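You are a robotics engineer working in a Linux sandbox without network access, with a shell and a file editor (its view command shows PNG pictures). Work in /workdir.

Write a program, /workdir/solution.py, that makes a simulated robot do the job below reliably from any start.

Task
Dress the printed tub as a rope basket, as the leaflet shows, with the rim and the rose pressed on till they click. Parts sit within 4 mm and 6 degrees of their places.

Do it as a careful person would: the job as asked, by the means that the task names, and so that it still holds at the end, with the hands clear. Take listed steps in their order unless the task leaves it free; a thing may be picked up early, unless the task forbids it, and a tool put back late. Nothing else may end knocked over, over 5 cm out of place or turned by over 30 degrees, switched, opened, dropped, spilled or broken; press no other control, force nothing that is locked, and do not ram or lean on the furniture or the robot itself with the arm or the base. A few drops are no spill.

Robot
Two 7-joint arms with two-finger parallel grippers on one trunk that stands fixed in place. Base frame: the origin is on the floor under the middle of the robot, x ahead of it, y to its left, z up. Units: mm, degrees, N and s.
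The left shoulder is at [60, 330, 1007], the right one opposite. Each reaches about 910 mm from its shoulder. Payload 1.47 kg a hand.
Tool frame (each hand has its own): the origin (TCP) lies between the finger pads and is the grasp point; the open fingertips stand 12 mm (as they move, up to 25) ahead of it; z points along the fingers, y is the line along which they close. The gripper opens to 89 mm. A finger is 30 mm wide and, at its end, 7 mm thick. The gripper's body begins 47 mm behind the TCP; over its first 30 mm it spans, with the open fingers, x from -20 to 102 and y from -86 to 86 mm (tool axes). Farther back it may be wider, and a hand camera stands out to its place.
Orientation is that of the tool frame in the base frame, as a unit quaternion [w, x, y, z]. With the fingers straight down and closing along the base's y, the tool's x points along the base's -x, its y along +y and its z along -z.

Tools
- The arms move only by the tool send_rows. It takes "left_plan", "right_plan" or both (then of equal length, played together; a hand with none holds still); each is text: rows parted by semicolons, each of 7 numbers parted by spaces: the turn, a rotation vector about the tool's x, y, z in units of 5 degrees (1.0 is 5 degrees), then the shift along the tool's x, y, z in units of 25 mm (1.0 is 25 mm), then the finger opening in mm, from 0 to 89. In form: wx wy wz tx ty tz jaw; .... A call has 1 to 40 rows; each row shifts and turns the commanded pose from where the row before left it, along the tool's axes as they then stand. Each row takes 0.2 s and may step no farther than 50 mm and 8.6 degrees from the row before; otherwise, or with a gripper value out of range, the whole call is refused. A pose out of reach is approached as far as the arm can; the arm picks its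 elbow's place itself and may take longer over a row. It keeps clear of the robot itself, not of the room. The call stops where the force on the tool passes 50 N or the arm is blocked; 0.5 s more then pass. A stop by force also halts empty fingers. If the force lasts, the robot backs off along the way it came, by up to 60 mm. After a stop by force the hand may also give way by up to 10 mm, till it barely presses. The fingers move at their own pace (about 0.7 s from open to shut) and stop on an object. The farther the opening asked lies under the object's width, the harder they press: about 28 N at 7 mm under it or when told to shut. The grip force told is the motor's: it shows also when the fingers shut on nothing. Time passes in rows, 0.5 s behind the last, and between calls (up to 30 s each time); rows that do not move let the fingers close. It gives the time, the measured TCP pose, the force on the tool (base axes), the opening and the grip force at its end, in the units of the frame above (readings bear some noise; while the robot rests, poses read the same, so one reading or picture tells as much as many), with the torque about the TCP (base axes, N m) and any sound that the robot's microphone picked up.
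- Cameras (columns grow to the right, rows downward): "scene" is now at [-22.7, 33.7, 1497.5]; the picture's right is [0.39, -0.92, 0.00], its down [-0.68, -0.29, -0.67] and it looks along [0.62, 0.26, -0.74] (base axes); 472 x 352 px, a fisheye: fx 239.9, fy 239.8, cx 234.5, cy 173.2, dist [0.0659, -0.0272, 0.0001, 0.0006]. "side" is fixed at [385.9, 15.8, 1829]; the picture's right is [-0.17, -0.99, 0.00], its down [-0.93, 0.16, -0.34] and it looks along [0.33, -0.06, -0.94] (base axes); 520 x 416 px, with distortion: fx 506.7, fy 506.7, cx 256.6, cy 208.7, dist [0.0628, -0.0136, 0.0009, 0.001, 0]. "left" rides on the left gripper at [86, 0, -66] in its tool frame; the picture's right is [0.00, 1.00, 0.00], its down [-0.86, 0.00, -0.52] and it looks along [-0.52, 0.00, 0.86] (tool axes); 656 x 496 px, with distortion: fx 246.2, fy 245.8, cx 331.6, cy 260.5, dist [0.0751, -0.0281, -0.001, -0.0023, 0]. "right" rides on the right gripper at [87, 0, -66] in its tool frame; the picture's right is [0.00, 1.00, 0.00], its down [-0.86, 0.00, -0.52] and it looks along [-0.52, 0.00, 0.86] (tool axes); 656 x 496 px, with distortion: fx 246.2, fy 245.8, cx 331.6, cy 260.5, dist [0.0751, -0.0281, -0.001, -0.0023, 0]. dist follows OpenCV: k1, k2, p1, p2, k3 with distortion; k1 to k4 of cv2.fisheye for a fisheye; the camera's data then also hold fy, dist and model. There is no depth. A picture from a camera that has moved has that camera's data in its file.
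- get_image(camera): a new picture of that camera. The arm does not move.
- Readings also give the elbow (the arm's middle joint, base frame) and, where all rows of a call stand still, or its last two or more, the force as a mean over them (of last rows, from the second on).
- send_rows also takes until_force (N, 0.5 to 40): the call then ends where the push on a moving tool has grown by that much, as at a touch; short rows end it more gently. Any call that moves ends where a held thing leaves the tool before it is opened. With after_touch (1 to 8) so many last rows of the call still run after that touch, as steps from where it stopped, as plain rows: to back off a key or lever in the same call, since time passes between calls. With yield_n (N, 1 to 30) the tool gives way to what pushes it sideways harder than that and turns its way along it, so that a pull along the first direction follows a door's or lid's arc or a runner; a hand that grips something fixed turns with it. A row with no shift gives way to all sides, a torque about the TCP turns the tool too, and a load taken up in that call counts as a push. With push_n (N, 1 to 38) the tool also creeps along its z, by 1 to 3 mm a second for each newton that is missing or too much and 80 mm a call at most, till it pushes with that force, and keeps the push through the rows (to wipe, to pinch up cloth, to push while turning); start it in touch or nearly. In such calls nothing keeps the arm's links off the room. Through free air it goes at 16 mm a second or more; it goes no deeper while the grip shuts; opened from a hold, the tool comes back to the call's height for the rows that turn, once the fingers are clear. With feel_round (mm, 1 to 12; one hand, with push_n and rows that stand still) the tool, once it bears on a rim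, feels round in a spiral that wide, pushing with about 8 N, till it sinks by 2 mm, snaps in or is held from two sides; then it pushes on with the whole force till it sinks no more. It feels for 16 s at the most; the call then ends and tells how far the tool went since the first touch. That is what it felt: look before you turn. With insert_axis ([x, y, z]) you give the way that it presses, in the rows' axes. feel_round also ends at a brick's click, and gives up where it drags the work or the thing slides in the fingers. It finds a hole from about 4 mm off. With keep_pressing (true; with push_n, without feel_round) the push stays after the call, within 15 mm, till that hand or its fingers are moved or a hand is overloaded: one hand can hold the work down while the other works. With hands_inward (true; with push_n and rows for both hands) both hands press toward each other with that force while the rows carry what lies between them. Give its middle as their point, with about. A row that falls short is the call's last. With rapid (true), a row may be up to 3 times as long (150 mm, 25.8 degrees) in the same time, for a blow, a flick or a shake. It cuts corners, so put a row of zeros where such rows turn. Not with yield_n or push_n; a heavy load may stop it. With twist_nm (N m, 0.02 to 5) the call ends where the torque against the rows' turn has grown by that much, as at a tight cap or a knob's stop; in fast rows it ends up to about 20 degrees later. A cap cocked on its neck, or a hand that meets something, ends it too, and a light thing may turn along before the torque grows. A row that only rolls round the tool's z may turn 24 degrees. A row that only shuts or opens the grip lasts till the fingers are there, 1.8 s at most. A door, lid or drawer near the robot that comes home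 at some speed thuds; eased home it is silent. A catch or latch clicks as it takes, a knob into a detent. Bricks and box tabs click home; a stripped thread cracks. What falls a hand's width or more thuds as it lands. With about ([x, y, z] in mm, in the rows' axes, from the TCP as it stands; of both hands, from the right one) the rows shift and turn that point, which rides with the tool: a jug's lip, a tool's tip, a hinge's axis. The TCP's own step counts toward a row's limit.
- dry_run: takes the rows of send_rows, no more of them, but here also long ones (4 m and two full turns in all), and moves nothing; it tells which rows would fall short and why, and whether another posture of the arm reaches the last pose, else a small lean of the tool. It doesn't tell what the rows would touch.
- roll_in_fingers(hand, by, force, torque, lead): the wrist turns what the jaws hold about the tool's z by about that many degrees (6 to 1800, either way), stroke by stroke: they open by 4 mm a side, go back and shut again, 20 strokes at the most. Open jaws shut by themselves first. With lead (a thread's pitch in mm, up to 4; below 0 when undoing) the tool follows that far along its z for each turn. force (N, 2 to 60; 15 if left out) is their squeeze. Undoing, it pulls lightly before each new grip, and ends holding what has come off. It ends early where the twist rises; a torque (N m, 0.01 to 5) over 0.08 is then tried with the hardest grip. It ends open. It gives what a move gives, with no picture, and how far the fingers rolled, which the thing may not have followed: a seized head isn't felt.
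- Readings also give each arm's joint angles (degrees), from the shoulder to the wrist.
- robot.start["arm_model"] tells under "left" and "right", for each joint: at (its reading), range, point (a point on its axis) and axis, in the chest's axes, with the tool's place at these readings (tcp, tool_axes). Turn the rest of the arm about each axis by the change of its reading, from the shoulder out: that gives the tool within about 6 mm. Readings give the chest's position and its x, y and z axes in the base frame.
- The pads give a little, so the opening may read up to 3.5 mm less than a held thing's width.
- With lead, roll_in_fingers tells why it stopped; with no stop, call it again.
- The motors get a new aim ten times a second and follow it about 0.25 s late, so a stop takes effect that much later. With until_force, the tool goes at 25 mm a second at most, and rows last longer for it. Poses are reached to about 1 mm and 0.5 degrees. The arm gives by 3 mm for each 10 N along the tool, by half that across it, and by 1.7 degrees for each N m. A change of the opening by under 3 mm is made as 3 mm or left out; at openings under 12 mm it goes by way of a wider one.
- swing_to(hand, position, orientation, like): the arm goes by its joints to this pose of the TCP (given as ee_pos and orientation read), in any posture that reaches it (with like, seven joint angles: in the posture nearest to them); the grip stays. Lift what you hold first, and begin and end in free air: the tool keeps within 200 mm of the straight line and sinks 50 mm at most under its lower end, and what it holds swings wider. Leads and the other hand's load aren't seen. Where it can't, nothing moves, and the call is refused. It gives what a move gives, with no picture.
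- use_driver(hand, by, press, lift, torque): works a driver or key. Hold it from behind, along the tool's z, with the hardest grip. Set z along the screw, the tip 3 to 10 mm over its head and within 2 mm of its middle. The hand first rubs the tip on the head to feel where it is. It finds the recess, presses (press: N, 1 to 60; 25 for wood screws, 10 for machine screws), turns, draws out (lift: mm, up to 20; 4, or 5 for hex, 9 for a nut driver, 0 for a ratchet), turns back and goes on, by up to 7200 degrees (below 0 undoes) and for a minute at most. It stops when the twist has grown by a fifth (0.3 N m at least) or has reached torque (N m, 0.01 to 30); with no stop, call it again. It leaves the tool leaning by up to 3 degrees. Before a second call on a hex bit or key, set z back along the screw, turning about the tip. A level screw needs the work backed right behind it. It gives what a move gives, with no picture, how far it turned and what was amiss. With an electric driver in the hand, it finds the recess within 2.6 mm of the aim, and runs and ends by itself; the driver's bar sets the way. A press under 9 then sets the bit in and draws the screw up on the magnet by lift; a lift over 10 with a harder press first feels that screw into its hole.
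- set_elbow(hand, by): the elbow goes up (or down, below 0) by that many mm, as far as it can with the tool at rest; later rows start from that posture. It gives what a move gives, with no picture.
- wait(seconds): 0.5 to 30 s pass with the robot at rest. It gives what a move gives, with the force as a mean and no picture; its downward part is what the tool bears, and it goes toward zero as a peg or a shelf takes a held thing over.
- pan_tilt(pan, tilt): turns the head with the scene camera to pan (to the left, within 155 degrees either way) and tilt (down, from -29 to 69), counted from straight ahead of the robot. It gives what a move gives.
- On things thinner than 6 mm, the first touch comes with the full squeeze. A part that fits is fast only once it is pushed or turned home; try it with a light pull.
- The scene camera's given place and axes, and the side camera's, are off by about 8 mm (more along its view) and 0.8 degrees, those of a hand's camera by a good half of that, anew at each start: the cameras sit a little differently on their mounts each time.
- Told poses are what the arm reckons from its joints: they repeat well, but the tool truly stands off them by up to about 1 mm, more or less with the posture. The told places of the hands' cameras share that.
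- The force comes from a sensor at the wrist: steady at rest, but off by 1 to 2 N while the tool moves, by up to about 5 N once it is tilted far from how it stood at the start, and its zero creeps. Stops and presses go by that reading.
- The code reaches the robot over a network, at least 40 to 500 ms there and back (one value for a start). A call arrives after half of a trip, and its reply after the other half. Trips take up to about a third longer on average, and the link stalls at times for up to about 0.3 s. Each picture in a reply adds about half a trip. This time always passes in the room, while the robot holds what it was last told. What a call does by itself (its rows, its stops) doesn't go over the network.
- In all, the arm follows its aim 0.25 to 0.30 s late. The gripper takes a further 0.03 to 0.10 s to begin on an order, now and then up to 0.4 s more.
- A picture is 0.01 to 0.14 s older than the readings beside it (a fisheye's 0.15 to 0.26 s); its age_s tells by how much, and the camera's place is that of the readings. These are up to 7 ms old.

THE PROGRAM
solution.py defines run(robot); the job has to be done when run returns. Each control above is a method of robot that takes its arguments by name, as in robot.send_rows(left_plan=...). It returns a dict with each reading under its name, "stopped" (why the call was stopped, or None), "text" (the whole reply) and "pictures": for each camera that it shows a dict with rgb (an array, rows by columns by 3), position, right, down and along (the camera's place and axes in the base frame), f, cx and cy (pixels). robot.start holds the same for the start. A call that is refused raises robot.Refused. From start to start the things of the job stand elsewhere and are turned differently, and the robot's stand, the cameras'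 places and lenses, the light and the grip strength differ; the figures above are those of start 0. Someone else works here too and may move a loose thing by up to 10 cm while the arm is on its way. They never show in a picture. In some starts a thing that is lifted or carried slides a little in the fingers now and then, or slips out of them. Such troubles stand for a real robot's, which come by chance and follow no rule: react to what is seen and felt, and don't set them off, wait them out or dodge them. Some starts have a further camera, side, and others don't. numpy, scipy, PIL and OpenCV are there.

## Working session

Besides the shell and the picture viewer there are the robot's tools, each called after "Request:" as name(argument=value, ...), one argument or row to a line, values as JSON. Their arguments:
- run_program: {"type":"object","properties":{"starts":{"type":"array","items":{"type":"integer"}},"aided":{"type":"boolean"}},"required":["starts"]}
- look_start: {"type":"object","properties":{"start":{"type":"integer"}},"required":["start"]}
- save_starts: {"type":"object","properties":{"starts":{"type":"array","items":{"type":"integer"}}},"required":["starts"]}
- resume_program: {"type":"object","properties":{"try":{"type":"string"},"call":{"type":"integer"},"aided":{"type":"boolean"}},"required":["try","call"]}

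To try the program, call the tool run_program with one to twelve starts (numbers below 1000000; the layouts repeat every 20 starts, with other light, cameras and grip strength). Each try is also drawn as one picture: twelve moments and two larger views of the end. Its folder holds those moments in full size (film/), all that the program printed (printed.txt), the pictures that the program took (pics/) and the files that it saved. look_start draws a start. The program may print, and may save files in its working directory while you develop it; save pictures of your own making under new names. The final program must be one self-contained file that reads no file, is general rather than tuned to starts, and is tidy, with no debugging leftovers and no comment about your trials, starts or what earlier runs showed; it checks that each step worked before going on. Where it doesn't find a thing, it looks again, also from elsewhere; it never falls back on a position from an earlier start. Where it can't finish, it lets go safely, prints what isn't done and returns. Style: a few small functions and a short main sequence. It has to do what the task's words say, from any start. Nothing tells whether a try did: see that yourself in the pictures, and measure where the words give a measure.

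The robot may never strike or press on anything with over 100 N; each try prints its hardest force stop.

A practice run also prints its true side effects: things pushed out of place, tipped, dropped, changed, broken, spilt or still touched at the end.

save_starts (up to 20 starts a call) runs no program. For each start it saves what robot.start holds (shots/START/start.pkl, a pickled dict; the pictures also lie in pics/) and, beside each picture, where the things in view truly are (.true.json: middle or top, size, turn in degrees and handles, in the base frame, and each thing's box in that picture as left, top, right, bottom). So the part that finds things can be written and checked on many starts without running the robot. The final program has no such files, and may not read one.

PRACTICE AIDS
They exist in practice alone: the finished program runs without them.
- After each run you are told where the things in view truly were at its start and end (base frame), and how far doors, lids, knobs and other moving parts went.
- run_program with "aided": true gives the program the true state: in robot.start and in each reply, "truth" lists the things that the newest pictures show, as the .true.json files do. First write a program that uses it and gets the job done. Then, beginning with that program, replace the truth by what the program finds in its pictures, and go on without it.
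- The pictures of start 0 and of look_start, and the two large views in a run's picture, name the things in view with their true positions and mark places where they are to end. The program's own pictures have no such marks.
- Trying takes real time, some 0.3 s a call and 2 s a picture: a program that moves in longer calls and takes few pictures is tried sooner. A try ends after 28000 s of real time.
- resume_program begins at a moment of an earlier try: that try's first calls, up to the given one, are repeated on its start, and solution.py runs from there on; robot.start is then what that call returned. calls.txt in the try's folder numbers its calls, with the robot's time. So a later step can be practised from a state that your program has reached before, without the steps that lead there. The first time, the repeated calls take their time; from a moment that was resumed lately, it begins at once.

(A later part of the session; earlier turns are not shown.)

```bash
cd /workdir/dev2; wc -l core.py; cat core.py
```

```text
676 core.py
"""Dresses the printed tub as a rope basket, guided by the two hand cameras.

Lengths are in mm and angles in degrees. A pose of a round thing is (x, y, z, tilt about x,
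tilt about y) of the middle of its underside.
"""
from collections import namedtuple
from itertools import product

import cv2
import numpy as np
from scipy.ndimage import binary_closing, maximum_filter
from scipy.spatial.transform import Rotation

ORDER = ['braid', 'braid', 'plait', 'pearl', 'plait', 'braid', 'rim', 'lid', 'rose']
HOOPS = ORDER[:6]
PRESSED = {'rim': (89, 12, 138), 'rose': (14, 24.4, 186)}  # opening and length of the pressing fingers, top of the part
UP, FLAT = np.array([0., 0, 1]), np.array([1., 1, 0])
RANDOM = np.random.default_rng(0)

# An outline is a list of circles: radius, height on the side toward the camera, height on the
# far side (NONE where it is hidden), and how the colour inside differs from that outside.
WARM, RED, DARK = np.array([[7, 0, -7], [2, -2, 0], [-1.5, -1.5, -1.5]])
ROPE, ANY, NONE = WARM - DARK / 4, None, np.nan
BARE_TUB = [(44.5, 134.7, 134.8, DARK), (45.4, NONE, 134.4, ANY)]
TUB_WITH_RIM = [(57.6, 126.6, 133.6, RED), (46.6, 138, 133, -RED)]
TUB_UNDER_LID = [(56.5, 132, NONE, RED), (46.5, 139, NONE, -RED)]
TUB_WITH_LID = [(8.3, 142.1, 154.3, WARM), (54.8, 136.6, NONE, -RED), (56.5, 131, NONE, RED)]
TUB_WITH_ROSE = [(11.6, 166.7, 178.3, RED), *TUB_WITH_LID[1:]]
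HELD_ROSE = [(9.6, 8.6, NONE, RED), (11.5, -0.3, NONE, DARK)]
TOPS = [BARE_TUB] * 7 + [TUB_WITH_RIM, TUB_WITH_LID, TUB_WITH_ROSE]  # before each step, and at the end
TUB_FOOT, PRINT_TOP, LID_TOP, TUB_TOP = 8, 112, 142, 165

# The fingers take a part `pinch` from its axis, their tips `grip` over its underside, where it is
# `width` thick. It meets the tub `meets` over the board and then sinks freely by `sinks`.
Part = namedtuple('Part', 'height radius pinch grip width meets sinks outline')
PARTS = {
    'braid': Part(25, 59, 54, 15, 9, 135, 15, [(58.3, 3.1, 21.8, ROPE), (57.9, 2.4, 22.5, -DARK), (50.3, 22, 1, -ROPE)]),
    'plait': Part(12, 59, 54, 5, 9, 135, 5, [(58.3, 2.8, 8.5, ROPE), (57.8, 3.4, 8.6, -DARK), (50.5, 10.1, 1, -ROPE)]),
    'pearl': Part(14, 59, 54, 6, 9, 135, 6, [(58.8, 4.8, 8, ROPE), (57.3, 3.5, 9, -DARK), (50.6, 11.7, 0.5, -ROPE)]),
    'rim': Part(16, 58, 51, 6, 13, 135, 4, [(56.7, 9, 13, RED), (45.5, 14.7, 11.8, -RED)]),
    'lid': Part(32, 56, 0, 18, 18, 138, 7, [(55.4, 6.4, 10.5, WARM), (55.3, 8.6, 10.8, -DARK), (8.2, 10.7, 23.7, WARM)]),
    'rose': Part(27, 16, 0, 6, 31, 163, 6.3, [(11.6, 10.7, 22.3, RED)]),
}
Found = namedtuple('Found', 'score kind pose')
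SIDEWAYS = [4, 4, 0, 0, 0]  # how far a fit may stray for a level thing at a known height

# The hand, in its tool frame.
FINGERTIP = np.array([0, 0, 24.4])
MOUNT = np.array([86.3, 0, -65.7])
MOUNT_AXES = np.array([[0, 1, 0], [-0.8561, 0, -0.5169], [-0.5169, 0, 0.8561]])
BODY = np.hstack([box.reshape(3, -1) for box in (np.mgrid[-36:36:3j, -50:50:4j, -47:-180:5j],  # housing
                                                 np.mgrid[-55:110:6j, -18:18:2j, -70:-120:2j],  # what is mounted on it
                                                 np.mgrid[-20:20:2j, -74:74:2j, -47:-75:2j])]).T  # finger links
LOOKOUTS = [(600, 300), (690, 270), (540, 170), (650, 370)]
HOVER, CARRY = 22, 45


class Mishap(Exception):
    """A step did not work out and has to be tried again."""


def turn(axis, degrees):
    return Rotation.from_euler(axis, degrees, degrees=True).as_matrix()


def attitude(heading, lean=0, roll=0):
    """Fingers down, their tips leaning toward the heading, rolled about their own axis."""
    return turn('z', heading) @ turn('y', 180 - lean) @ turn('z', roll)


def azimuth(vector):
    return np.degrees(np.arctan2(vector[1], vector[0]))


def wrap(degrees):
    return (degrees + 180) % 360 - 180


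def apart(a, b):
    """Distance as seen from above."""
    return np.linalg.norm(a[..., :2] - b[..., :2], axis=-1)


def clear_above(pos, tub):
    """The place over this one where the fingers pass above the tub."""
    return pos * FLAT + (tub[2] + 215) * UP


def frames(poses):
    return Rotation.from_rotvec(poses[..., 3:5] @ np.eye(2, 3), degrees=True).as_matrix()


def spokes(count):
    angles = np.linspace(0, 2 * np.pi, count, endpoint=False)
    return np.stack([np.cos(angles), np.sin(angles), 0 * angles], 1)


# ---------------------------------------------------------------- seeing

class View:
    """A picture in log colours, with the place and axes of its camera."""

    def __init__(self, picture, eye, axes):
        self.picture, self.eye, self.axes = picture, eye, axes
        self.log = np.log(cv2.GaussianBlur(picture['rgb'].astype(np.float32), (0, 0), 0.7) + 8)

    def pixels(self, points):
        lens, k = self.picture, [float(v) for v in self.picture['dist']]
        x, y, z = np.moveaxis(((points - self.eye) @ self.axes.T).astype(np.float32), -1, 0)
        x, y = x / np.maximum(z, 1), y / np.maximum(z, 1)
        r2 = np.minimum(x * x + y * y, 3)
        scale = 1 + r2 * (k[0] + r2 * k[1]) + 2 * (k[2] * y + k[3] * x)
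        return (np.float32(lens['f'] * (x * scale + k[3] * r2) + lens['cx']),
                np.float32(lens['fy'] * (y * scale + k[2] * r2) + lens['cy']))

    def colour(self, points):
        return cv2.remap(self.log, *self.pixels(points), cv2.INTER_LINEAR, borderValue=[np.nan] * 3)

    def contrast(self, inner, outer, hue):
        """How clearly the inner points differ from the outer ones by this hue, from -1 to 1."""
        change = self.colour(inner) - self.colour(outer)
        amount = 3 * np.linalg.norm(change, axis=-1) if hue is ANY else change @ hue
        return np.nan_to_num(amount / (1 + abs(amount)))


def match(view, outline, poses, gap, count=72):
    """The mean contrast across each circle of the outline (rows) at each pose (columns)."""
    axes, scores = frames(poses), []
    out = spokes(count) @ axes.transpose(0, 2, 1)
    facing = np.einsum('nki,ni->nk', out, view.eye - poses[:, :3])
    for radius, near, far, hue in outline:
        z = np.where(facing > radius, near, far)
        used = np.isfinite(z)
        points = poses[:, None, :3] + radius * out + np.nan_to_num(z)[..., None] * axes[:, None, :, 2]
        scores.append((used * view.contrast(points - gap * out, points + gap * out, hue)).sum(1) / (used.sum(1) + 1))
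    return np.array(scores)


def search(score, guess, spread, gaps=(3, 0.8), rounds=18):
    """Cross-entropy search for the best score, sampling ever closer to the edges."""
    mean, cov = np.array(guess, float), np.diag(np.square(spread, dtype=float))
    for gap in np.geomspace(*gaps, rounds):
        tries = RANDOM.multivariate_normal(mean, cov, 200)
        best = tries[np.argsort(-score(tries, gap))[:25]]
        cov = 0.3 * cov + 0.7 * (best - mean).T @ (best - mean) / len(best)
        mean = best.mean(0)
    return mean


def fit(view, outline, guess, spread):
    """The best pose near the guess and its score, in which no circle may be missing.

    The z of the guess is that of the lowest point, so that a tilt lifts the middle."""
    guess, scale = np.r_[guess, 0, 0][:5], np.maximum(spread, 0.1)

    def rested(poses):
        return poses + outline[0][0] * np.sin(np.radians(np.hypot(poses[:, 3:4], poses[:, 4:]))) * np.eye(5)[2]

    def score(poses, gap):
        return match(view, outline, rested(poses), gap).mean(0) - 0.002 * np.log1p(((poses - guess) / scale) ** 2).sum(1)

    pose = rested(search(score, guess, spread)[None])
    circles = match(view, outline, pose, 1.5)
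    return pose[0], min(circles.mean(), 3 * circles.min())


def best(fits):
    return max(fits, key=lambda result: result[1])


def scan(view, outline, heights, count):
    """The likeliest level poses of an outline at these heights, anywhere before the robot."""
    poses = np.moveaxis(np.meshgrid(heights, np.r_[400:850:5.5], np.r_[-600:600:5.5], indexing='ij'), 0, -1)
    poses = poses @ np.eye(5)[[2, 0, 1]]
    scores = np.array([match(view, outline, layer.reshape(-1, 5), 3, 20).mean(0) for layer in poses])
    scores = scores.reshape(poses.shape[:3])
    scores[scores < maximum_filter(scores, 7)] = -1
    return list(poses.reshape(-1, 5)[np.argsort(-scores, None)[:count]])


def calibrate(pictures):
    """The camera's true place and axes on the hand, from the outline of the open fingers."""
    sides = [([15, 51.5, -1], [15, 51.5, 11], [0, 1, 0]), ([15, 52.5, -17], [15, 52.5, -6], [0, 1, 0]),
             ([15, 46.5, 11.7], [15, 50.5, 11.7], [0, 0, 1]), ([-12, 44.3, 11.9], [12, 44.3, 11.9], [0, -1, 0]),
             ([-13.9, 44.3, -18], [-13.9, 44.3, 9], [0, -1, 0])]
    points = np.vstack([np.linspace(a, b, 8) * [1, s, 1] for a, b, _ in sides for s in (1, -1)])
    out = np.vstack([np.tile(normal, (8, 1)) * [1, s, 1] for _, _, normal in sides for s in (1, -1)])
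    view = View(dict(pictures[0], rgb=np.max([p['rgb'] for p in pictures], 0)), MOUNT, MOUNT_AXES)

    def score(errors, gap):
        seen = points + np.cross(np.radians(errors[:, None, 3:]), points - MOUNT) - errors[:, None, :3]
        return view.contrast(seen - gap * out, seen + gap * out, DARK / 3).mean(1) - 0.006 * (errors[:, 3:] ** 2).sum(1)

    grid = np.mgrid[-20:21:1.5, -16:17:1.5, -24:25:1.5].reshape(3, -1).T @ np.eye(3, 6)
    errors = np.array([search(score, guess, [1.5, 1.5, 1.5, 0.3, 0.3, 0.3], (2, 0.6), 30)
                       for guess in grid[np.argsort(-score(grid, 1.5))[:4]]])
    error = errors[np.argmax(score(errors, 0.6))]
    twist = Rotation.from_rotvec(error[3:], degrees=True).as_matrix()
    return MOUNT + error[:3] @ twist, MOUNT_AXES @ twist


def beaded(view, pose):
    """Whether a hoop shows the rhythm of the 26 pearls."""
    light = view.colour((pose[:3] + (58 * spokes(240) + 7 * UP) @ frames(pose).T)[None])[0].mean(-1)
    rhythm = abs(np.fft.rfft(np.nan_to_num(light, nan=np.nan_to_num(light).mean())))
    return rhythm[25:28].max() > 4 * np.median(rhythm[16:36])


def beside_tub(view, pose, part, tub):
    """Whether a part at this pose would be neither in the tub's place nor hidden behind it."""
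    sight = np.linspace(pose[:3], view.eye, 40)
    return apart(pose, tub) > part.radius + 40 and all((apart(sight, tub) > 62) | (sight[:, 2] > tub[2] + 150))


def survey(views, kinds, tub, give=0, guesses=()):
    """The loose parts of these kinds that the views show, the surest first."""
    found, kept = [], []
    for view, kind in product(views, dict.fromkeys(kinds)):
        part, tilt = PARTS[kind], 4 * (kind != 'rose')
        for guess in [*guesses, *scan(view, part.outline, [tub[2]], 4)]:
            pose, score = fit(view, part.outline, guess, [5, 5, give, tilt, tilt])
            sure = score > {'rim': 0.35, 'rose': 0.28}.get(kind, 0.22)
            if sure and beside_tub(view, pose, part, tub) and (kind not in HOOPS or beaded(view, pose) == (kind == 'pearl')):
                found.append(Found(score + {'rim': 1, 'braid': 0.04}.get(kind, 0), kind, pose))
    for new in sorted(found, key=lambda f: -f.score):
        if all(apart(new.pose, f.pose) > 25 for f in kept) and sum(f.kind == new.kind for f in kept) < kinds.count(new.kind):
            kept.append(new)
    return kept


def covered_height(view, tub):
    """How far up the tub its green and yellow print is hidden by hoops."""
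    tub, heights = fit(view, BARE_TUB, tub, [3, 3, 0, 0, 0])[0][:3], np.arange(TUB_FOOT, PRINT_TOP)
    front = spokes(72)[np.r_[-7:8]] @ turn('z', azimuth(view.eye - tub)).T
    printed = view.colour(tub + 50 * front + heights[:, None, None] * UP) @ [-1, 2, -1] > 0.35
    return min(heights[printed.mean(1) > 0.5], default=PRINT_TOP)


def find_rose(views, tub, near, within):
    """The loose rose, on the board or on the lid: the nearest red and green spot of its size.

    Gives the place under its middle and the heading of its green base, or None if that is hidden."""
    spots = []
    for view, level in product(views, (0, LID_TOP)):
        points = np.moveaxis(np.mgrid[400:830, -450:450, 15:16], 0, -1)[:, :, 0] + (tub[2] + level) * UP
        colour = view.colour(points)
        red, green, blue = np.moveaxis(colour - np.nanmedian(colour, (0, 1)), -1, 0)
        bloom, base = red - green > 0.42, green - np.maximum(red, blue) > 0.13
        allowed = apart(points, tub) < 53 if level else apart(points, tub) > 60
        count, labels, stats, _ = cv2.connectedComponentsWithStats(np.uint8(binary_closing(bloom | base, np.ones((7, 7))) & allowed))
        for spot in (labels == n for n in range(1, count) if stats[n, 4] > 240 and max(stats[n, 2:4]) < 65):
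            middle, stem = points[spot].mean(0), points[spot & base]
            if bloom[spot].any() and apart(middle, near) < within and (level or beside_tub(view, middle, PARTS['rose'], tub)):
                spots.append((middle - 15 * UP, azimuth(stem.mean(0) - middle) if len(stem) > 100 else None))
    if not spots:
        raise Mishap('the rose is not to be seen')
    return min(spots, key=lambda spot: apart(spot[0], near))


# ---------------------------------------------------------------- moving

class Hand:
    def __init__(self, robot, side):
        self.robot, self.side, self.sign, self.jaw = robot, side, 1 if side == 'left' else -1, 89
        self.shoulder = np.array([60., 330 * self.sign, 1007])
        self.mount = self.gripped = None
        self.read(robot.start)

    def read(self, reply):
        self.pos = np.array(reply[self.side + '_ee_pos'], float)
        self.rot = Rotation.from_quat(np.roll(reply[self.side + '_orientation'], -1)).as_matrix()
        self.width, self.push = reply[self.side + '_gripper_width'], reply[self.side + '_contact_force'][2]
        self.stopped, self.snapped = bool(reply.get('stopped')), 'snap' in reply['text']

    def bearing(self, pos):
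        return azimuth(pos - self.shoulder)

    def roll(self, pos, rot):
        """Roughly the angle of the last wrist joint."""
        return wrap(azimuth(rot[:, 1]) + 90 - self.bearing(pos))

    def reaches(self, pos, rot):
        x, y, z = pos - 247 * rot[:, 2] - self.shoulder
        return np.hypot(np.hypot(x, z) - 76, y) < 638 and abs(self.roll(pos, rot)) < 166

    def move(self, pos=None, rot=None, jaw=None, step=40, rest=1, touch=None):
        """Goes straight to a pose, or till it touches with that force, turning the way the wrist allows."""
        pos, rot = self.pos if pos is None else pos, self.rot if rot is None else rot
        self.jaw = self.jaw if jaw is None else jaw
        spin = self.bearing(pos) + self.roll(pos, rot) - self.bearing(self.pos) - self.roll(self.pos, self.rot)
        tilt = Rotation.from_matrix(self.rot.T @ turn('z', -spin) @ rot)
        count = min(40 - rest, 1 + int(max(np.linalg.norm(pos - self.pos) / step, (abs(spin) + np.degrees(tilt.magnitude())) / 8)))
        path = [turn('z', spin * t) @ self.rot @ Rotation.from_rotvec(t * tilt.as_rotvec()).as_matrix()
                for t in np.linspace(0, 1, count + 1)]
< truncated lines 297-383 >
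...art(pose, tub))
    return [(pose[:3] + axes @ offset, axes @ rot), (lifted + axes @ offset, axes @ rot),
            (beside + lifted[2] * UP + offset, rot), (beside + top + offset, rot), (tub * FLAT + top + top_offset, top_rot)]


def choose_grasp(hands, kind, parts, tub):
    """The part, hand and heading that leave room to spare and turn the part least."""
    part, options = PARTS[kind], []
    for target, hand, change in product([f for f in parts if f.kind == kind], hands, range(-180, 180, 10)):
        heading, others = home_heading(hand, part, tub, hand.sign) + change, [f for f in parts if f is not target]
        route = plan_route(hand, part, target.pose, heading, tub)
        clearance = min(room(*route[0], part.width + 18, tub, others), room(*route[2], part.width, tub, []))
        if all(hand.reaches(*pose) for pose in route) and clearance > -10:
            crossing = max(0, hand.sign * (tub[1] - target.pose[1]))
            options.append((abs(change) + 20 * max(0, 6 - clearance) + crossing - 100 * target.score, target, hand, heading))
    if not options:
        raise Mishap('no %s is in sight and reach' % kind)
    return min(options, key=lambda option: option[0])[1:]


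def choose_rose_grasp(hands, place, heading, tub):
    """Hand, pose and opening for a stray rose, and the lean to set it down with: upright if that can be, else as it is."""
    options, level = [], place[2] - tub[2]
    for hand, change, lean in product(hands, range(-180, 180, 12), (15, 30, 0, -15, -30, -45, -60)):
        rot, square = attitude((heading or 0) + change, lean), heading is not None and abs(change) <= 12 and lean >= 0
        pos = place + 9 * (rot[:, 2] + square * rot[:, 0]) * FLAT + (4 + 15 * abs(rot[2, 0])) * UP - rot @ FINGERTIP
        clearance = room(pos, rot, 50, tub - level * UP, [Found(1, 'rose', tub)])  # on the lid, only the peg is in the way
        if hand.reaches(pos, rot) and hand.reaches(clear_above(pos, tub), rot) and clearance > 0:
            cost = (abs(change) if square else 200 + abs(lean)) + 5 * max(0, 8 - clearance) + apart(pos, hand.shoulder) / 20
            options.append((cost, hand, (pos, rot), 50, 65 * square - lean))
    if not options:
        raise Mishap('the rose is out of reach')
    return min(options, key=lambda option: option[0])[1:]


# ---------------------------------------------------------------- the job

class Job:
    def __init__(self, hands):
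        self.hands, self.step, self.tub, self.source = hands, 0, None, None
        self.places, self.levels, self.felt_home = [], [], set()

    @property
    def kind(self):
        return ORDER[self.step]

    @property
    def stack(self):
        """The height of the hoops on the tub once this step is done."""
        return TUB_FOOT + sum(PARTS[kind].height for kind in HOOPS[:self.step + 1])

    def nearest_hand(self, pos):
        return min(self.hands, key=lambda hand: apart(hand.shoulder, pos))

    def look_round(self, attempt):
        for hand in self.hands:
            if hand.mount is None:
                hand.wake()
            if attempt:
                hand.go_to_lookout(attempt)
        return [hand.look() for hand in self.hands]

    def find_board(self, views):
        """The height of the board, from the red rim that lies on it."""
        outline = PARTS['rim'].outline
        pose, score = best(fit(view, outline, guess, [6, 6, 12, 0, 0])
                           for view in views for guess in scan(view, outline, np.r_[640:860:25], 2))
        if score < 0.5:
            raise Mishap('the rim is not to be seen')
        self.tub = pose[2] * UP

    def sees_tub(self, views, outline, least):
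        """Whether the tub's top shows this outline, at its last place or elsewhere. Notes where."""
        places = [[fit(view, outline, self.tub, SIDEWAYS) for view in views]]
        if best(places[0])[1] < 0.4:
            guesses = [guess for view in views for guess in scan(view, outline, [self.tub[2]], 4)]
            places += [[fit(view, outline, guess, SIDEWAYS) for view in views] for guess in guesses]
        pose, score = best(max(places, key=lambda fits: sum(score for _, score in fits)))
        if score > least:
            self.tub = pose[:3]
        return score > least

    def find_tub(self, views, outline):
        if not self.sees_tub(views, outline, 0.3):
            raise Mishap('the tub is not to be seen')

    def sight_tub(self, view, outline):
        """Corrects the tub's place from a close look, in which a held part may hide half of it."""
        pose, score = fit(view, outline, self.tub, SIDEWAYS)
        if score < 0.27:
            raise Mishap('the tub is not where it was')
        self.tub = pose[:3]

    def in_place(self, views):
        """Whether the part of this step sits on the tub."""
        if self.kind not in HOOPS:
            return (self.kind != 'lid' or 'lid' in self.felt_home) and self.sees_tub(views, TOPS[self.step + 1], 0.4)
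        self.find_tub(views, BARE_TUB)
        return min(covered_height(view, self.tub) for view in views) > min(PRINT_TOP, self.stack) - 5.5

    def approach(self, hand, target, heading):
        """Hovers over the part, looking again till it lies where it is expected. Gives the route."""
        part = PARTS[target.kind]
        pos, rot = plan_route(hand, part, target.pose, heading, self.tub)[0]
        hand.move(clear_above(pos, self.tub), rot, part.width + 18, rest=0)
        pos, rot = plan_route(hand, part, target.pose, heading, self.tub)[1]
        hand.move(pos - part.grip * UP, rot, rest=2)
        guess = np.r_[target.pose[:2], self.tub[2], target.pose[3:]]
        seen = survey([hand.look()], ORDER[self.step:], self.tub, 2.5 * (target.kind != 'rose'), [guess])
        pose = next((f.pose for f in seen if f.kind == target.kind and apart(f.pose, target.pose) < 15), None)
        if pose is None:
            raise Mishap('the %s is not where it was' % target.kind)
        if np.hypot(*pose[3:]) < 3 and abs(pose[2] - self.tub[2]) < 5:
            pose[2:] = self.tub[2], 0, 0
            self.places.append(pose[:3])
        return plan_route(hand, part, pose, heading, self.tub)

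    def pick(self, hand, pose):
        pos, rot = pose
        hand.move(pos - 25 * rot[:, 2], rot, step=15)
        hand.move(pos, rot, step=5, rest=2, touch=5)
        if np.linalg.norm(hand.pos - pos) > 3:
            raise Mishap('the fingers met something')
        hand.move(jaw=0, rest=3)
        hand.gripped = hand.width
        if abs(hand.width - PARTS[self.kind].width) > 4.5:
            raise Mishap('the grasp is not right')

    def aim(self, hand, held):
        """Where the hand has to be for the held part to meet the tub, from a look at both."""
        view, under = hand.look(), hand.pos + hand.rot @ held
        self.sight_tub(view, TUB_UNDER_LID if self.kind == 'lid' else TOPS[self.step])
        if self.kind == 'rose':
            under, score = fit(view, HELD_ROSE, under, [1.5, 1.5, 0, 0, 0])
            if score < 0.5 or abs(hand.width - hand.gripped) > 0.6:
                raise Mishap('the rose has turned in the fingers')
        return hand.pos + self.tub + PARTS[self.kind].meets * UP - under[:3]

    def seat(self, hand, hover):
        """Centres the held part over the tub and lowers it, feeling whether it goes in."""
        part, (pos, rot) = PARTS[self.kind], hover
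        held = rot.T @ (self.tub + (part.meets + HOVER) * UP - pos)
        hand.move(pos, rot, rest=2)
        for probe in ([0, 0, 0], [0, 0, 0], [2, 0, 0], [-2, 0, 0], [0, 2, 0], [0, -2, 0]):
            meets = self.aim(hand, held)
            if self.kind == 'rose':
                hand.move(meets + 4 * UP, rot, step=8, rest=2)
                meets = self.aim(hand, held)
            hand.move(meets + probe + (4 if self.kind == 'rose' else 8) * UP, rot, step=15)
            hand.move(meets + probe - (part.sinks + 9) * UP, rot, step=1.5, touch=4)
            sunk = meets[2] - hand.pos[2]
            if hand.stopped and sunk > part.sinks / 2:
                if self.kind in HOOPS:  # the inner finger stands on the tub's lip
                    self.levels.append(self.tub[2] + part.sinks - sunk - 0.5)
                    self.tub[2] = np.median(self.levels)
                if self.kind == 'lid':
                    self.felt_home.add('lid')
                if self.kind != 'rose':
                    return hand.move(hand.pos + (2.5 + max(0, sunk - part.sinks)) * UP)
                if hand.press():
                    return self.felt_home.add('rose')
            hand.move(hand.pos * FLAT + pos[2] * UP, step=5, rest=2)
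        raise Mishap('the %s does not go on' % self.kind)

    def put_on(self, parts):
        """Fetches the part of this step and sets it on the tub."""
        target, hand, heading = choose_grasp(self.hands, self.kind, parts, self.tub)
        passed = []
        try:
            route = self.approach(hand, target, heading)
            self.pick(hand, route[0])
            self.source = target.pose[:3]
            for pose, following in zip(route, route[1:]):
                passed.append(pose)
                hand.move(*following, step=25, rest=0)
            self.seat(hand, route[-1])
        except Mishap:
            if passed and hand.width > 3:
                put_back(hand, passed)
            raise
        finally:
            hand.withdraw(self.tub[2])

    def set_aside(self, hand, pose, opening, lean):
        """Takes up a stray part and sets it down, with this lean of the hand, on a place that another has left."""
        free, (pos, rot) = min(self.places, key=lambda p: apart(p, hand.shoulder)), pose
        tipped = attitude(hand.bearing(free) - 30 * hand.sign, lean, 180)
        try:
            hand.move(clear_above(pos, self.tub), rot, opening)
            self.pick(hand, pose)
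            hand.move(clear_above(pos, self.tub), rot, step=25, rest=0)
            hand.move(clear_above(free, self.tub), tipped, step=25, rest=0)
            hand.move(free + 60 * UP, tipped, step=25)
            hand.move(free + 22 * UP, tipped, step=1.5, touch=3)
        finally:
            hand.withdraw(self.tub[2])

    def take_off_lid(self):
        """Takes a lid that has fallen on the tub by its peg, with the jaws wide along the way it came."""
        hand, heading = self.nearest_hand(self.source), azimuth(self.source - self.tub)
        rot = attitude(heading - 90 * hand.sign, 20, 180)
        self.set_aside(hand, (self.tub + turn('z', heading) @ [12, 0, 156] - rot @ FINGERTIP, rot), 89, 20)

    def fetch_rose(self, views):
        """Looks at the rose from straight above, where only a fallen one shows its base, and deals with it."""
        place, _ = find_rose(views, self.tub, self.tub, 450)
        hand = self.nearest_hand(place)
        rot = attitude(hand.bearing(place), 20, 180)
        hand.move(clear_above(place - rot @ MOUNT, self.tub), rot, rest=2)
        view = hand.look()
        hand.go_to_lookout()
        place, heading = find_rose([view], self.tub, place, 30)
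        if heading is None and apart(place, self.tub) > 110:
            self.put_on([Found(1, 'rose', np.r_[place, 0, 0])])
        else:
            self.set_aside(*choose_rose_grasp(self.hands, place, heading, self.tub))

    def poke(self, hand, outline, jaw, point, high, low):
        """Lowers a point of the tool along the tub's axis, between two heights, till something touches."""
        rot = attitude(-15 * hand.sign, 15, 180)
        hand.move(self.tub + [-12, 0, high + 70], rot, jaw, rest=2)
        self.sight_tub(hand.look(), outline)
        pos = self.tub - rot @ point
        hand.move(pos + high * UP, rot, step=15)
        hand.move(pos + low * UP, rot, step=2, touch=4)

    def press_home(self):
        """Presses the rim or the rose, which lies in its place, till it snaps."""
        hand, (jaw, length, top) = self.hands[0 if self.tub[1] > -20 else 1], PRESSED[self.kind]
        try:
            self.poke(hand, TOPS[self.step + 1], jaw, [-15, 0, length], top + 9, top - 5)
            if not hand.press():
                raise Mishap('the %s does not snap' % self.kind)
            self.felt_home.add(self.kind)
        finally:
            hand.withdraw(self.tub[2])

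    def unhook(self, hand):
        """Pinches the raised side of a hoop that is hooked on the tub's lip, which levels it, and lets it go."""
        try:
            self.poke(hand, BARE_TUB, 89, FINGERTIP + [0, 20 * hand.sign, 0], 175, 141)
            hand.move(hand.pos - 34 * hand.sign * hand.rot[:, 1], jaw=24, step=5)
            hand.move(jaw=0, rest=3)
        finally:
            hand.withdraw(self.tub[2])

    def sweep(self):
        """Strokes down either side of the tub with a finger, to free a hoop that sticks there."""
        for hand in self.hands:
            try:
                self.poke(hand, BARE_TUB, 40, FINGERTIP + [-15, 33.5 * hand.sign, 0], 150, max(75, self.stack + 2))
            finally:
                hand.withdraw(self.tub[2])

    def work(self, attempt):
        """Looks at how things stand and does the next thing that is due."""
        views = self.look_round(attempt)
        if self.tub is None:
            self.find_board(views)
        while self.in_place(views):
            if self.kind in PRESSED and self.kind not in self.felt_home:
                return self.press_home()
            self.step, self.source = self.step + 1, None
            if self.step == len(ORDER):
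                return
        if self.kind == 'lid' and self.source is not None and not survey(views, ['lid'], self.tub):
            return self.take_off_lid()
        self.find_tub(views, TOPS[self.step])
        if self.kind == 'rose':
            return self.fetch_rose(views)
        parts = survey(views, ORDER[self.step:], self.tub)
        loose = [part for part in parts if part.kind == self.kind]
        if self.kind in HOOPS and self.source is not None and len(loose) < ORDER[self.step:].count(self.kind) and attempt < 5:
            self.unhook(self.nearest_hand(2 * self.tub - self.source)) if attempt % 2 else self.sweep()
            raise Mishap('a %s hoop was neither loose nor in its place' % self.kind)
        self.put_on(parts)


def put_back(hand, route):
    """Carries a held part back along its route and lowers it till it touches."""
    for pos, rot in route[:0:-1]:
        hand.move(pos, rot, step=25)
    hand.move(route[0][0] - 2 * UP, route[0][1], step=3, touch=4)


def run(robot):
    job, tries, lookout = Job([Hand(robot, 'left'), Hand(robot, 'right')]), [], 0
    while job.step < len(ORDER) and tries.count(job.step) < 12:
        tries.append(job.step)
        try:
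            job.work(lookout)
            lookout = 0
        except (Mishap, robot.Refused) as mishap:
            print('Trying again:', mishap)
            lookout += 1
    print('Not done: ' + ', '.join(ORDER[job.step:]) if job.step < len(ORDER) else 'The basket is dressed.')
```

```bash
cd /workdir/dev2; sed -n 294,386p core.py; cat mk.sh; cat sm.sh; cat dbg.py | head -120
```

```text
                for t in np.linspace(0, 1, count + 1)]
        rows = [[*Rotation.from_matrix(a.T @ b).as_rotvec(degrees=True) / 5, *(pos - self.pos) @ a / count / 25]
                for a, b in zip(path, path[1:])] + [[0] * 6] * rest
        plan = '; '.join(' '.join('%.4f' % value for value in [*row, self.jaw]) for row in rows)
        self.read(self.robot.send_rows(**{self.side + '_plan': plan}, **({'until_force': touch} if touch else {})))
        if self.jaw == 0 and self.width < 3:
            raise Mishap('the fingers are empty')
        if not touch and np.linalg.norm(pos - self.pos) > 8:
            raise Mishap('the %s hand fell short' % self.side)

    def go_to_lookout(self, number=0, swing=False):
        x, y = LOOKOUTS[number % len(LOOKOUTS)]
        pos, rot = np.array([x, y * self.sign, 1010.]), turn('x', -15 * self.sign) @ attitude(0, 20, 180)
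        if swing:
            quaternion = np.roll(Rotation.from_matrix(rot).as_quat(), 1)
            self.read(self.robot.swing_to(hand=self.side, position=pos.tolist(), orientation=quaternion.tolist(),
                                          like=[0, 0, 0, 110, 0, 50, 0]))
        self.move(pos, rot, 89, rest=2)

    def picture(self):
        return self.robot.get_image(camera=self.side)['pictures'][self.side]

    def look(self):
        eye, axes = self.mount
        return View(self.picture(), self.pos + self.rot @ eye, axes @ self.rot.T)

    def wake(self):
        """Goes to the lookout and calibrates the camera on the way."""
        pictures = [self.robot.start['pictures'][self.side]]
        for number in (1, 0):
            self.go_to_lookout(number, swing=number == 1)
            pictures.append(self.picture())
        self.mount = calibrate(pictures)

    def withdraw(self, board):
        """Lets go, rises clear of everything and returns to the lookout."""
        if self.jaw == 0:
            self.move(jaw=self.width + 15, rest=2)
        try:
            self.move(self.pos + max(15, board + 215 - self.pos[2]) * UP, step=25, rest=0)
            self.go_to_lookout()
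        except Mishap:
            self.go_to_lookout(swing=True)

    def press(self):
        """Presses straight down till something snaps or resists, then eases off. Tells whether it snapped."""
        start, sent = self.pos, np.zeros(3)
        for _ in range(8):
            aim = start * FLAT + (self.pos[2] - 4) * UP
            sent += aim - self.pos
            self.move(aim, step=2)
            if self.snapped or self.push > 36 or start[2] - self.pos[2] > 7:
                break
        snapped = self.snapped
        self.move(self.pos - sent, step=6, touch=40)
        return snapped


def grasp(hand, part, heading, lean=0):
    """How the hand holds a level part: the TCP from the middle of its underside, and the tool's axes."""
    rot = attitude(heading, lean, 90 * hand.sign) if part.pinch else attitude(heading, 16 + lean)
    return turn('z', heading) @ [-part.pinch, 0, part.grip] - rot @ FINGERTIP, rot


def room(pos, rot, opening, tub, others):
    """The least clearance of the gripper from the tub and of the fingertips from other parts."""
    tips = pos + (FINGERTIP + [[x, y * (opening / 2 + 7), 0] for x in (-15, 0, 15) for y in (-1, 1)]) @ rot.T
    body = np.vstack([pos + BODY @ rot.T, tips])
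    gaps = [*apart(body[body[:, 2] < tub[2] + TUB_TOP], tub) - 62]
    return min(gaps + [apart(tips, other.pose).min() - PARTS[other.kind].radius for other in others])


def home_heading(hand, part, tub, side):
    """The heading at which the hand reaches over the tub most easily, to this side of the wrist's end stop."""
    return hand.bearing(tub) + (0 if part.pinch else 27 * side)


def plan_route(hand, part, pose, heading, tub):
    """The tool's poses from the grasp, low over the board and up beside the tub, to over its top."""
    offset, rot = grasp(hand, part, heading)
    home = home_heading(hand, part, tub, -np.sign(hand.roll(pose[:3] + offset, rot)))
    top = (tub[2] + part.meets + HOVER) * UP
    for lean in range(5):  # a slight lean, where the arm needs it to reach
        top_offset, top_rot = grasp(hand, part, home + np.clip(wrap(heading - home), -10, 10), lean)
        if hand.reaches(tub * FLAT + top + top_offset, top_rot):
            break
    axes, lifted = frames(pose), pose[:3] + CARRY * UP
    beside = tub * FLAT + (pose[:3] - tub) * FLAT * min(1, 160 / apart(pose, tub))
    return [(pose[:3] + axes @ offset, axes @ rot), (lifted + axes @ offset, axes @ rot),
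            (beside + lifted[2] * UP + offset, rot), (beside + top + offset, rot), (tub * FLAT + top + top_offset, top_rot)]


def choose_grasp(hands, kind, parts, tub):
#!/bin/bash
cd /workdir/dev2; cat core.py dbg.py "$@" > ../solution.py
#!/bin/bash
# short summary of runs
for r in /workdir/runs/$1*; do echo "--- ${r##*/}: $(tr '\n' '|' < $r/printed.txt | sed 's/Trying again: //g' | cut -c1-${W:-400})"; awk '/picked/{t=$1} /left the tool/{print "    slip after", $1-t, "s at", $2,$3,$4,$5,$6,k} /== step/{k=$5}' $r/log.txt; done


# ======== development harness
import pickle, time as _time
np.set_printoptions(precision=1, suppress=True, linewidth=170)
NM={'braid hoop':'braid','plait hoop':'plait','pearl hoop':'pearl','satin rim':'rim','coiled tub lid':'lid','rose knob':'rose','printed tub':'tub'}
HT=dict(braid=25,plait=12,pearl=14,rim=16,lid=32,rose=27,tub=135)
G=dict(last=(np.zeros(5),0),t=0,truth=[],job=None,n=0,log=open('log.txt','w'))
def P(*a):
    print('%.0f'%G['t'],*a,file=G['log']); G['log'].flush()
def things(T): return [(NM[t['name']],np.array([*t['centre'][:2],(t['foot_top_z'][0]+t['foot_top_z'][1]-HT[NM[t['name']]])/2]),t['tilt']) for t in T or [] if t['name'] in NM]
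def versus(kind,pose):
    c=[t for t in G['truth'] if t[0]==kind]
    if not c: return '?'
    t=min(c,key=lambda t:np.linalg.norm(t[1]-pose[:3])); return 'err %s tilt %s'%(pose[:3]-t[1],t[2])
_read=Hand.read
def read(s,r):
    _read(s,r); G['t']=r['time']; s.rep=r
    ex=[l[:170 if 'reach' in l else 75] for l in r['text'].split('\n') if l and not l.startswith(('time','left_','right_','chest','head','left joints','right joints','truth','stops so far'))]
    if ex and r['time']>0: P('    ',s.side,s.pos,'F %.1f'%s.push,'w',s.width,ex,r[s.side+'_joint angles'] if 'reach' in r['text'] else '')
Hand.read=read
def picture(s):
    r=s.robot.get_image(camera=s.side); G['truth']=things(r.get('truth'))+[t for t in G['truth'] if s.side=='right' and s.pos[2]>1000]; G['n']+=1
    j=G['job']
    pickle.dump(dict(pic=r['pictures'][s.side],truth=r.get('truth'),pose=(s.pos,s.rot),side=s.side,width=s.width,mount=s.mount,tub=None if j is None or j.tub is None else j.tub.copy(),step=j and j.step),
        open('%03d_%s_%s.pkl'%(G['n'],s.side[0],(ORDER+['end'])[j.step] if s.mount else 'cal'),'wb'))
    return r['pictures'][s.side]
Hand.picture=picture
def wrapf(owner,name,after):
    f=globals()[name] if owner is None else getattr(owner,name)
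    def g(*a,**k):
        try: r=f(*a,**k)
        except Mishap as m: P('  ',name,'MISHAP',m); raise
        after(r,*a,**k); return r
    if owner is None: globals()[name]=g
    else: setattr(owner,name,g)
_init=Job.__init__
def init(s,*a): _init(s,*a); G['job']=s
Job.__init__=init
_fit=fit
def fit(v,o,g,s):
    r=_fit(v,o,g,s); G['last']=r
    if o is HELD_ROSE: P('   held rose',r[0]-np.r_[g,0,0],'%.2f'%r[1],versus('rose',r[0]))
    return r
_best=best
def best(f):
    G['last']=_best(f); return G['last']
wrapf(Hand,'wake',lambda r,s:P('   mount',s.side,s.mount[0]-MOUNT,Rotation.from_matrix(MOUNT_AXES.T@s.mount[1]).as_rotvec(degrees=True)))
wrapf(None,'survey',lambda r,v,k,*a:P('   survey #%d'%G['n'],' | '.join('%s %s %.2f%s'%(f.kind,f.pose if f.kind==k[0] else f.pose[:2].round(),f.score,' '+versus(f.kind,f.pose) if f.kind==k[0] and len(v)==1 else '') for f in r)))
_cov=covered_height
def covered_height(*a):
    r=_cov(*a); G['cov']=G.get('cov',[])[-1:]+[int(r)]; return r
wrapf(None,'choose_grasp',lambda r,*a:P('   grasp',r[0].pose[:2],r[1].side,round(r[2])))
wrapf(Job,'find_board',lambda r,s,*a:P('   board',s.tub))
wrapf(Job,'find_tub',lambda r,s,*a:P('   tub #%d'%G['n'],s.tub,'%.2f'%G['last'][1],versus('tub',s.tub)))
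wrapf(Job,'sight_tub',lambda r,s,*a:P('   tub #%d'%G['n'],s.tub,'%.2f'%G['last'][1],versus('tub',s.tub)))
wrapf(Job,'in_place',lambda r,s,*a:P('== step',s.step,s.kind,'in place',r,(G['cov'],s.stack) if s.kind in HOOPS else '%s %.2f'%(G['last'][0][:3]-s.tub,G['last'][1])))
wrapf(Job,'pick',lambda r,s,h,route:P('   picked',h.width,h.pos-route[0]))
wrapf(None,'find_rose',lambda r,*a:P('   rose #%d'%G['n'],r[0],r[1] and round(r[1]),versus('rose',r[0])))
wrapf(None,'choose_rose_grasp',lambda r,*a:P('   rose grasp',r[0].side,r[1][0],r[2]))
wrapf(Job,'poke',lambda r,s,h,*a:P('   poke',h.side,h.pos,a[1:]))
for n in ('approach','seat','put_on','press_home','sweep','set_aside'): wrapf(Job,n,lambda *a:None)
wrapf(Hand,'press',lambda r,s:P('   press',r,s.pos))
```

```bash
cd /workdir; ls runs | tail -25 | tr '\n' ' '; echo; sed -n 1,200p runs/050_start63/log.txt | cut -c1-170 | sed -n '/step 4/,$p' | head -30; echo; cat dev2/t36.py | head -40; df -h /workdir | tail -1
```

```text
044_start40 045_start40 046_start40 047_start40 048_start40 049_start50 049_start51 049_start52 049_start53 049_start54 049_start55 049_start56 049_start57 049_start58 049_start59 050_start60 050_start61 050_start62 050_start63 050_start64 050_start65 050_start66 050_start67 050_start68 050_start69 
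210 == step 4 plait in place False ([84, 85], 96)
210    tub #22 [713.4   2.1 748.6] 0.56 err [ 0.4  1.1 -0.4] tilt 0
210    survey #22 rim [751. 340.] 1.67 | rose [589. -19.] 0.62 | plait [602.8 339.  750.1  -1.4   0.5] 0.58 | braid [752. 189.] 0.49 | lid [ 604. -187.] 0.47
210    grasp [602.8 339. ] left -27
221    survey #23 plait [601.5 339.6 748.4  -0.2  -0.3] 0.55 err [-0.5 -0.4 -0.6] tilt 0 | rose [688.  61.] 0.32
230    picked 8.8 [-0.1 -0.   0.2]
239    tub #24 [704.2  11.2 748.6] 0.40 err [-41.8 108.2  -0.4] tilt 0
247    tub #25 [696.   19.3 748.6] 0.37 err [-50.  116.3  -0.4] tilt 0
256    tub #26 [687.4  26.3 748.6] 0.38 err [-58.6 123.3  -0.4] tilt 0
265    tub #27 [682.6  33.  748.6] 0.36 err [-63.4 130.   -0.4] tilt 0
273    sight_tub MISHAP the tub is not where it was
273    seat MISHAP the tub is not where it was
284      left [553.2 363.7 782.2] F 0.4 w 8.8 ['stopped in row 16 (left hand): the force on the tool changed by as much as '] 
292    put_on MISHAP the tub is not where it was
296    tub #30 [746.6 -97.  748.6] 0.59 err [ 0.6  0.  -0.4] tilt 0
296 == step 4 plait in place False ([84, 86], 96)
296    tub #30 [746.6 -97.  748.6] 0.59 err [ 0.6  0.  -0.4] tilt 0
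296    survey #30 rim [753. 338.] 1.68 | rose [590. -19.] 0.59 | braid [774. 179.] 0.49 | lid [ 605. -189.] 0.48 | plait [602.8 336.5 750.2  -1.3  -0.8] 0.45
296    choose_grasp MISHAP no plait is in sight and reach
296    put_on MISHAP no plait is in sight and reach
308    tub #32 [745.2 -95.8 748.6] 0.53 err [-0.8  1.2 -0.4] tilt 0
308 == step 4 plait in place False ([84, 88], 96)
308    tub #32 [745.2 -95.7 748.6] 0.53 err [-0.8  1.3 -0.4] tilt 0
308    survey #32 rim [750. 338.] 1.65 | rose [589. -19.] 0.68 | plait [601.4 336.8 749.6  -1.   -0.2] 0.60 | lid [ 603. -188.] 0.52 | braid [773. 180.] 0.48
308    choose_grasp MISHAP no plait is in sight and reach
308    put_on MISHAP no plait is in sight and reach
321    tub #34 [746.7 -96.8 748.6] 0.55 err [ 0.7  0.2 -0.4] tilt 0
321 == step 4 plait in place False ([85, 85], 96)
321    tub #34 [746.7 -96.8 748.6] 0.55 err [ 0.7  0.2 -0.4] tilt 0
321    survey #34 rim [753. 341.] 1.63 | rose [590. -19.] 0.56 | plait [602.3 338.1 749.8  -1.1   0.4] 0.50 | lid [ 604. -190.] 0.49 | braid [774. 181.] 0.42

from off import *
def droop(view, part, pivot, under, gap):
    poses = np.mgrid[-32:33:2, -32:33:2].reshape(2, -1).T @ np.eye(5)[3:]
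    poses[:, :3] = pivot + frames(poses) @ (under - pivot)
    tilt=np.hypot(*poses[:,3:].T)
    s = match(view, part.outline, poses, gap).mean(0)
    return tilt[np.argmax(s)], s.max(), s[tilt<7].max(), s[tilt>=7].max()
R={}
for r in ['02[3-9]','03[123]','049','050']:
  for f in sorted(glob.glob('/workdir/runs/%s*/*.pkl'%r)):
    k=f.split('_')[-1][:-4]
    if k not in('braid','plait','pearl','rim','lid'): continue
    d=ld(f)
    if d['width']>19 or d['width']<4 or 'mount' not in d or d['pose'][0][2]<900: continue
    v=view(f); h=[t for t in v.things if t[0]==k and t[1][2]>865]
    if not h: continue
    h=h[0]; part=PARTS[k]; tip=v.p+v.R@FINGERTIP; dz=h[1][2]-(tip[2]-part.grip)
    if k=='lid':
        if abs(dz)>2.5 or h[2]>2: print(v.name,'dz %.1f tilt %d w %.1f'%(dz,h[2],v.width))
        continue
    y=v.R[:,1]*FLAT; y/=np.linalg.norm(y); y*=np.sign(y@(h[1]-tip)); under=tip+part.pinch*y-part.grip*UP
    res=droop(v,part,tip+3*UP,under,2)
    R.setdefault(k,[]).append(res)
    if abs(dz)>2.5 or 2<h[2]<178 or res[0]>5: print(v.name,'dz %.1f tilt %d w %.1f'%(dz,h[2],v.width),'seen',np.round(res,2).tolist())
np.set_printoptions(precision=2)
for k,e in R.items(): e=np.array(e); print(k,len(e),np.median(e,0),'least margin',np.sort(e[:,2]-e[:,3])[:8])
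/dev/vda        252G  7.9G   74G  10% /
```

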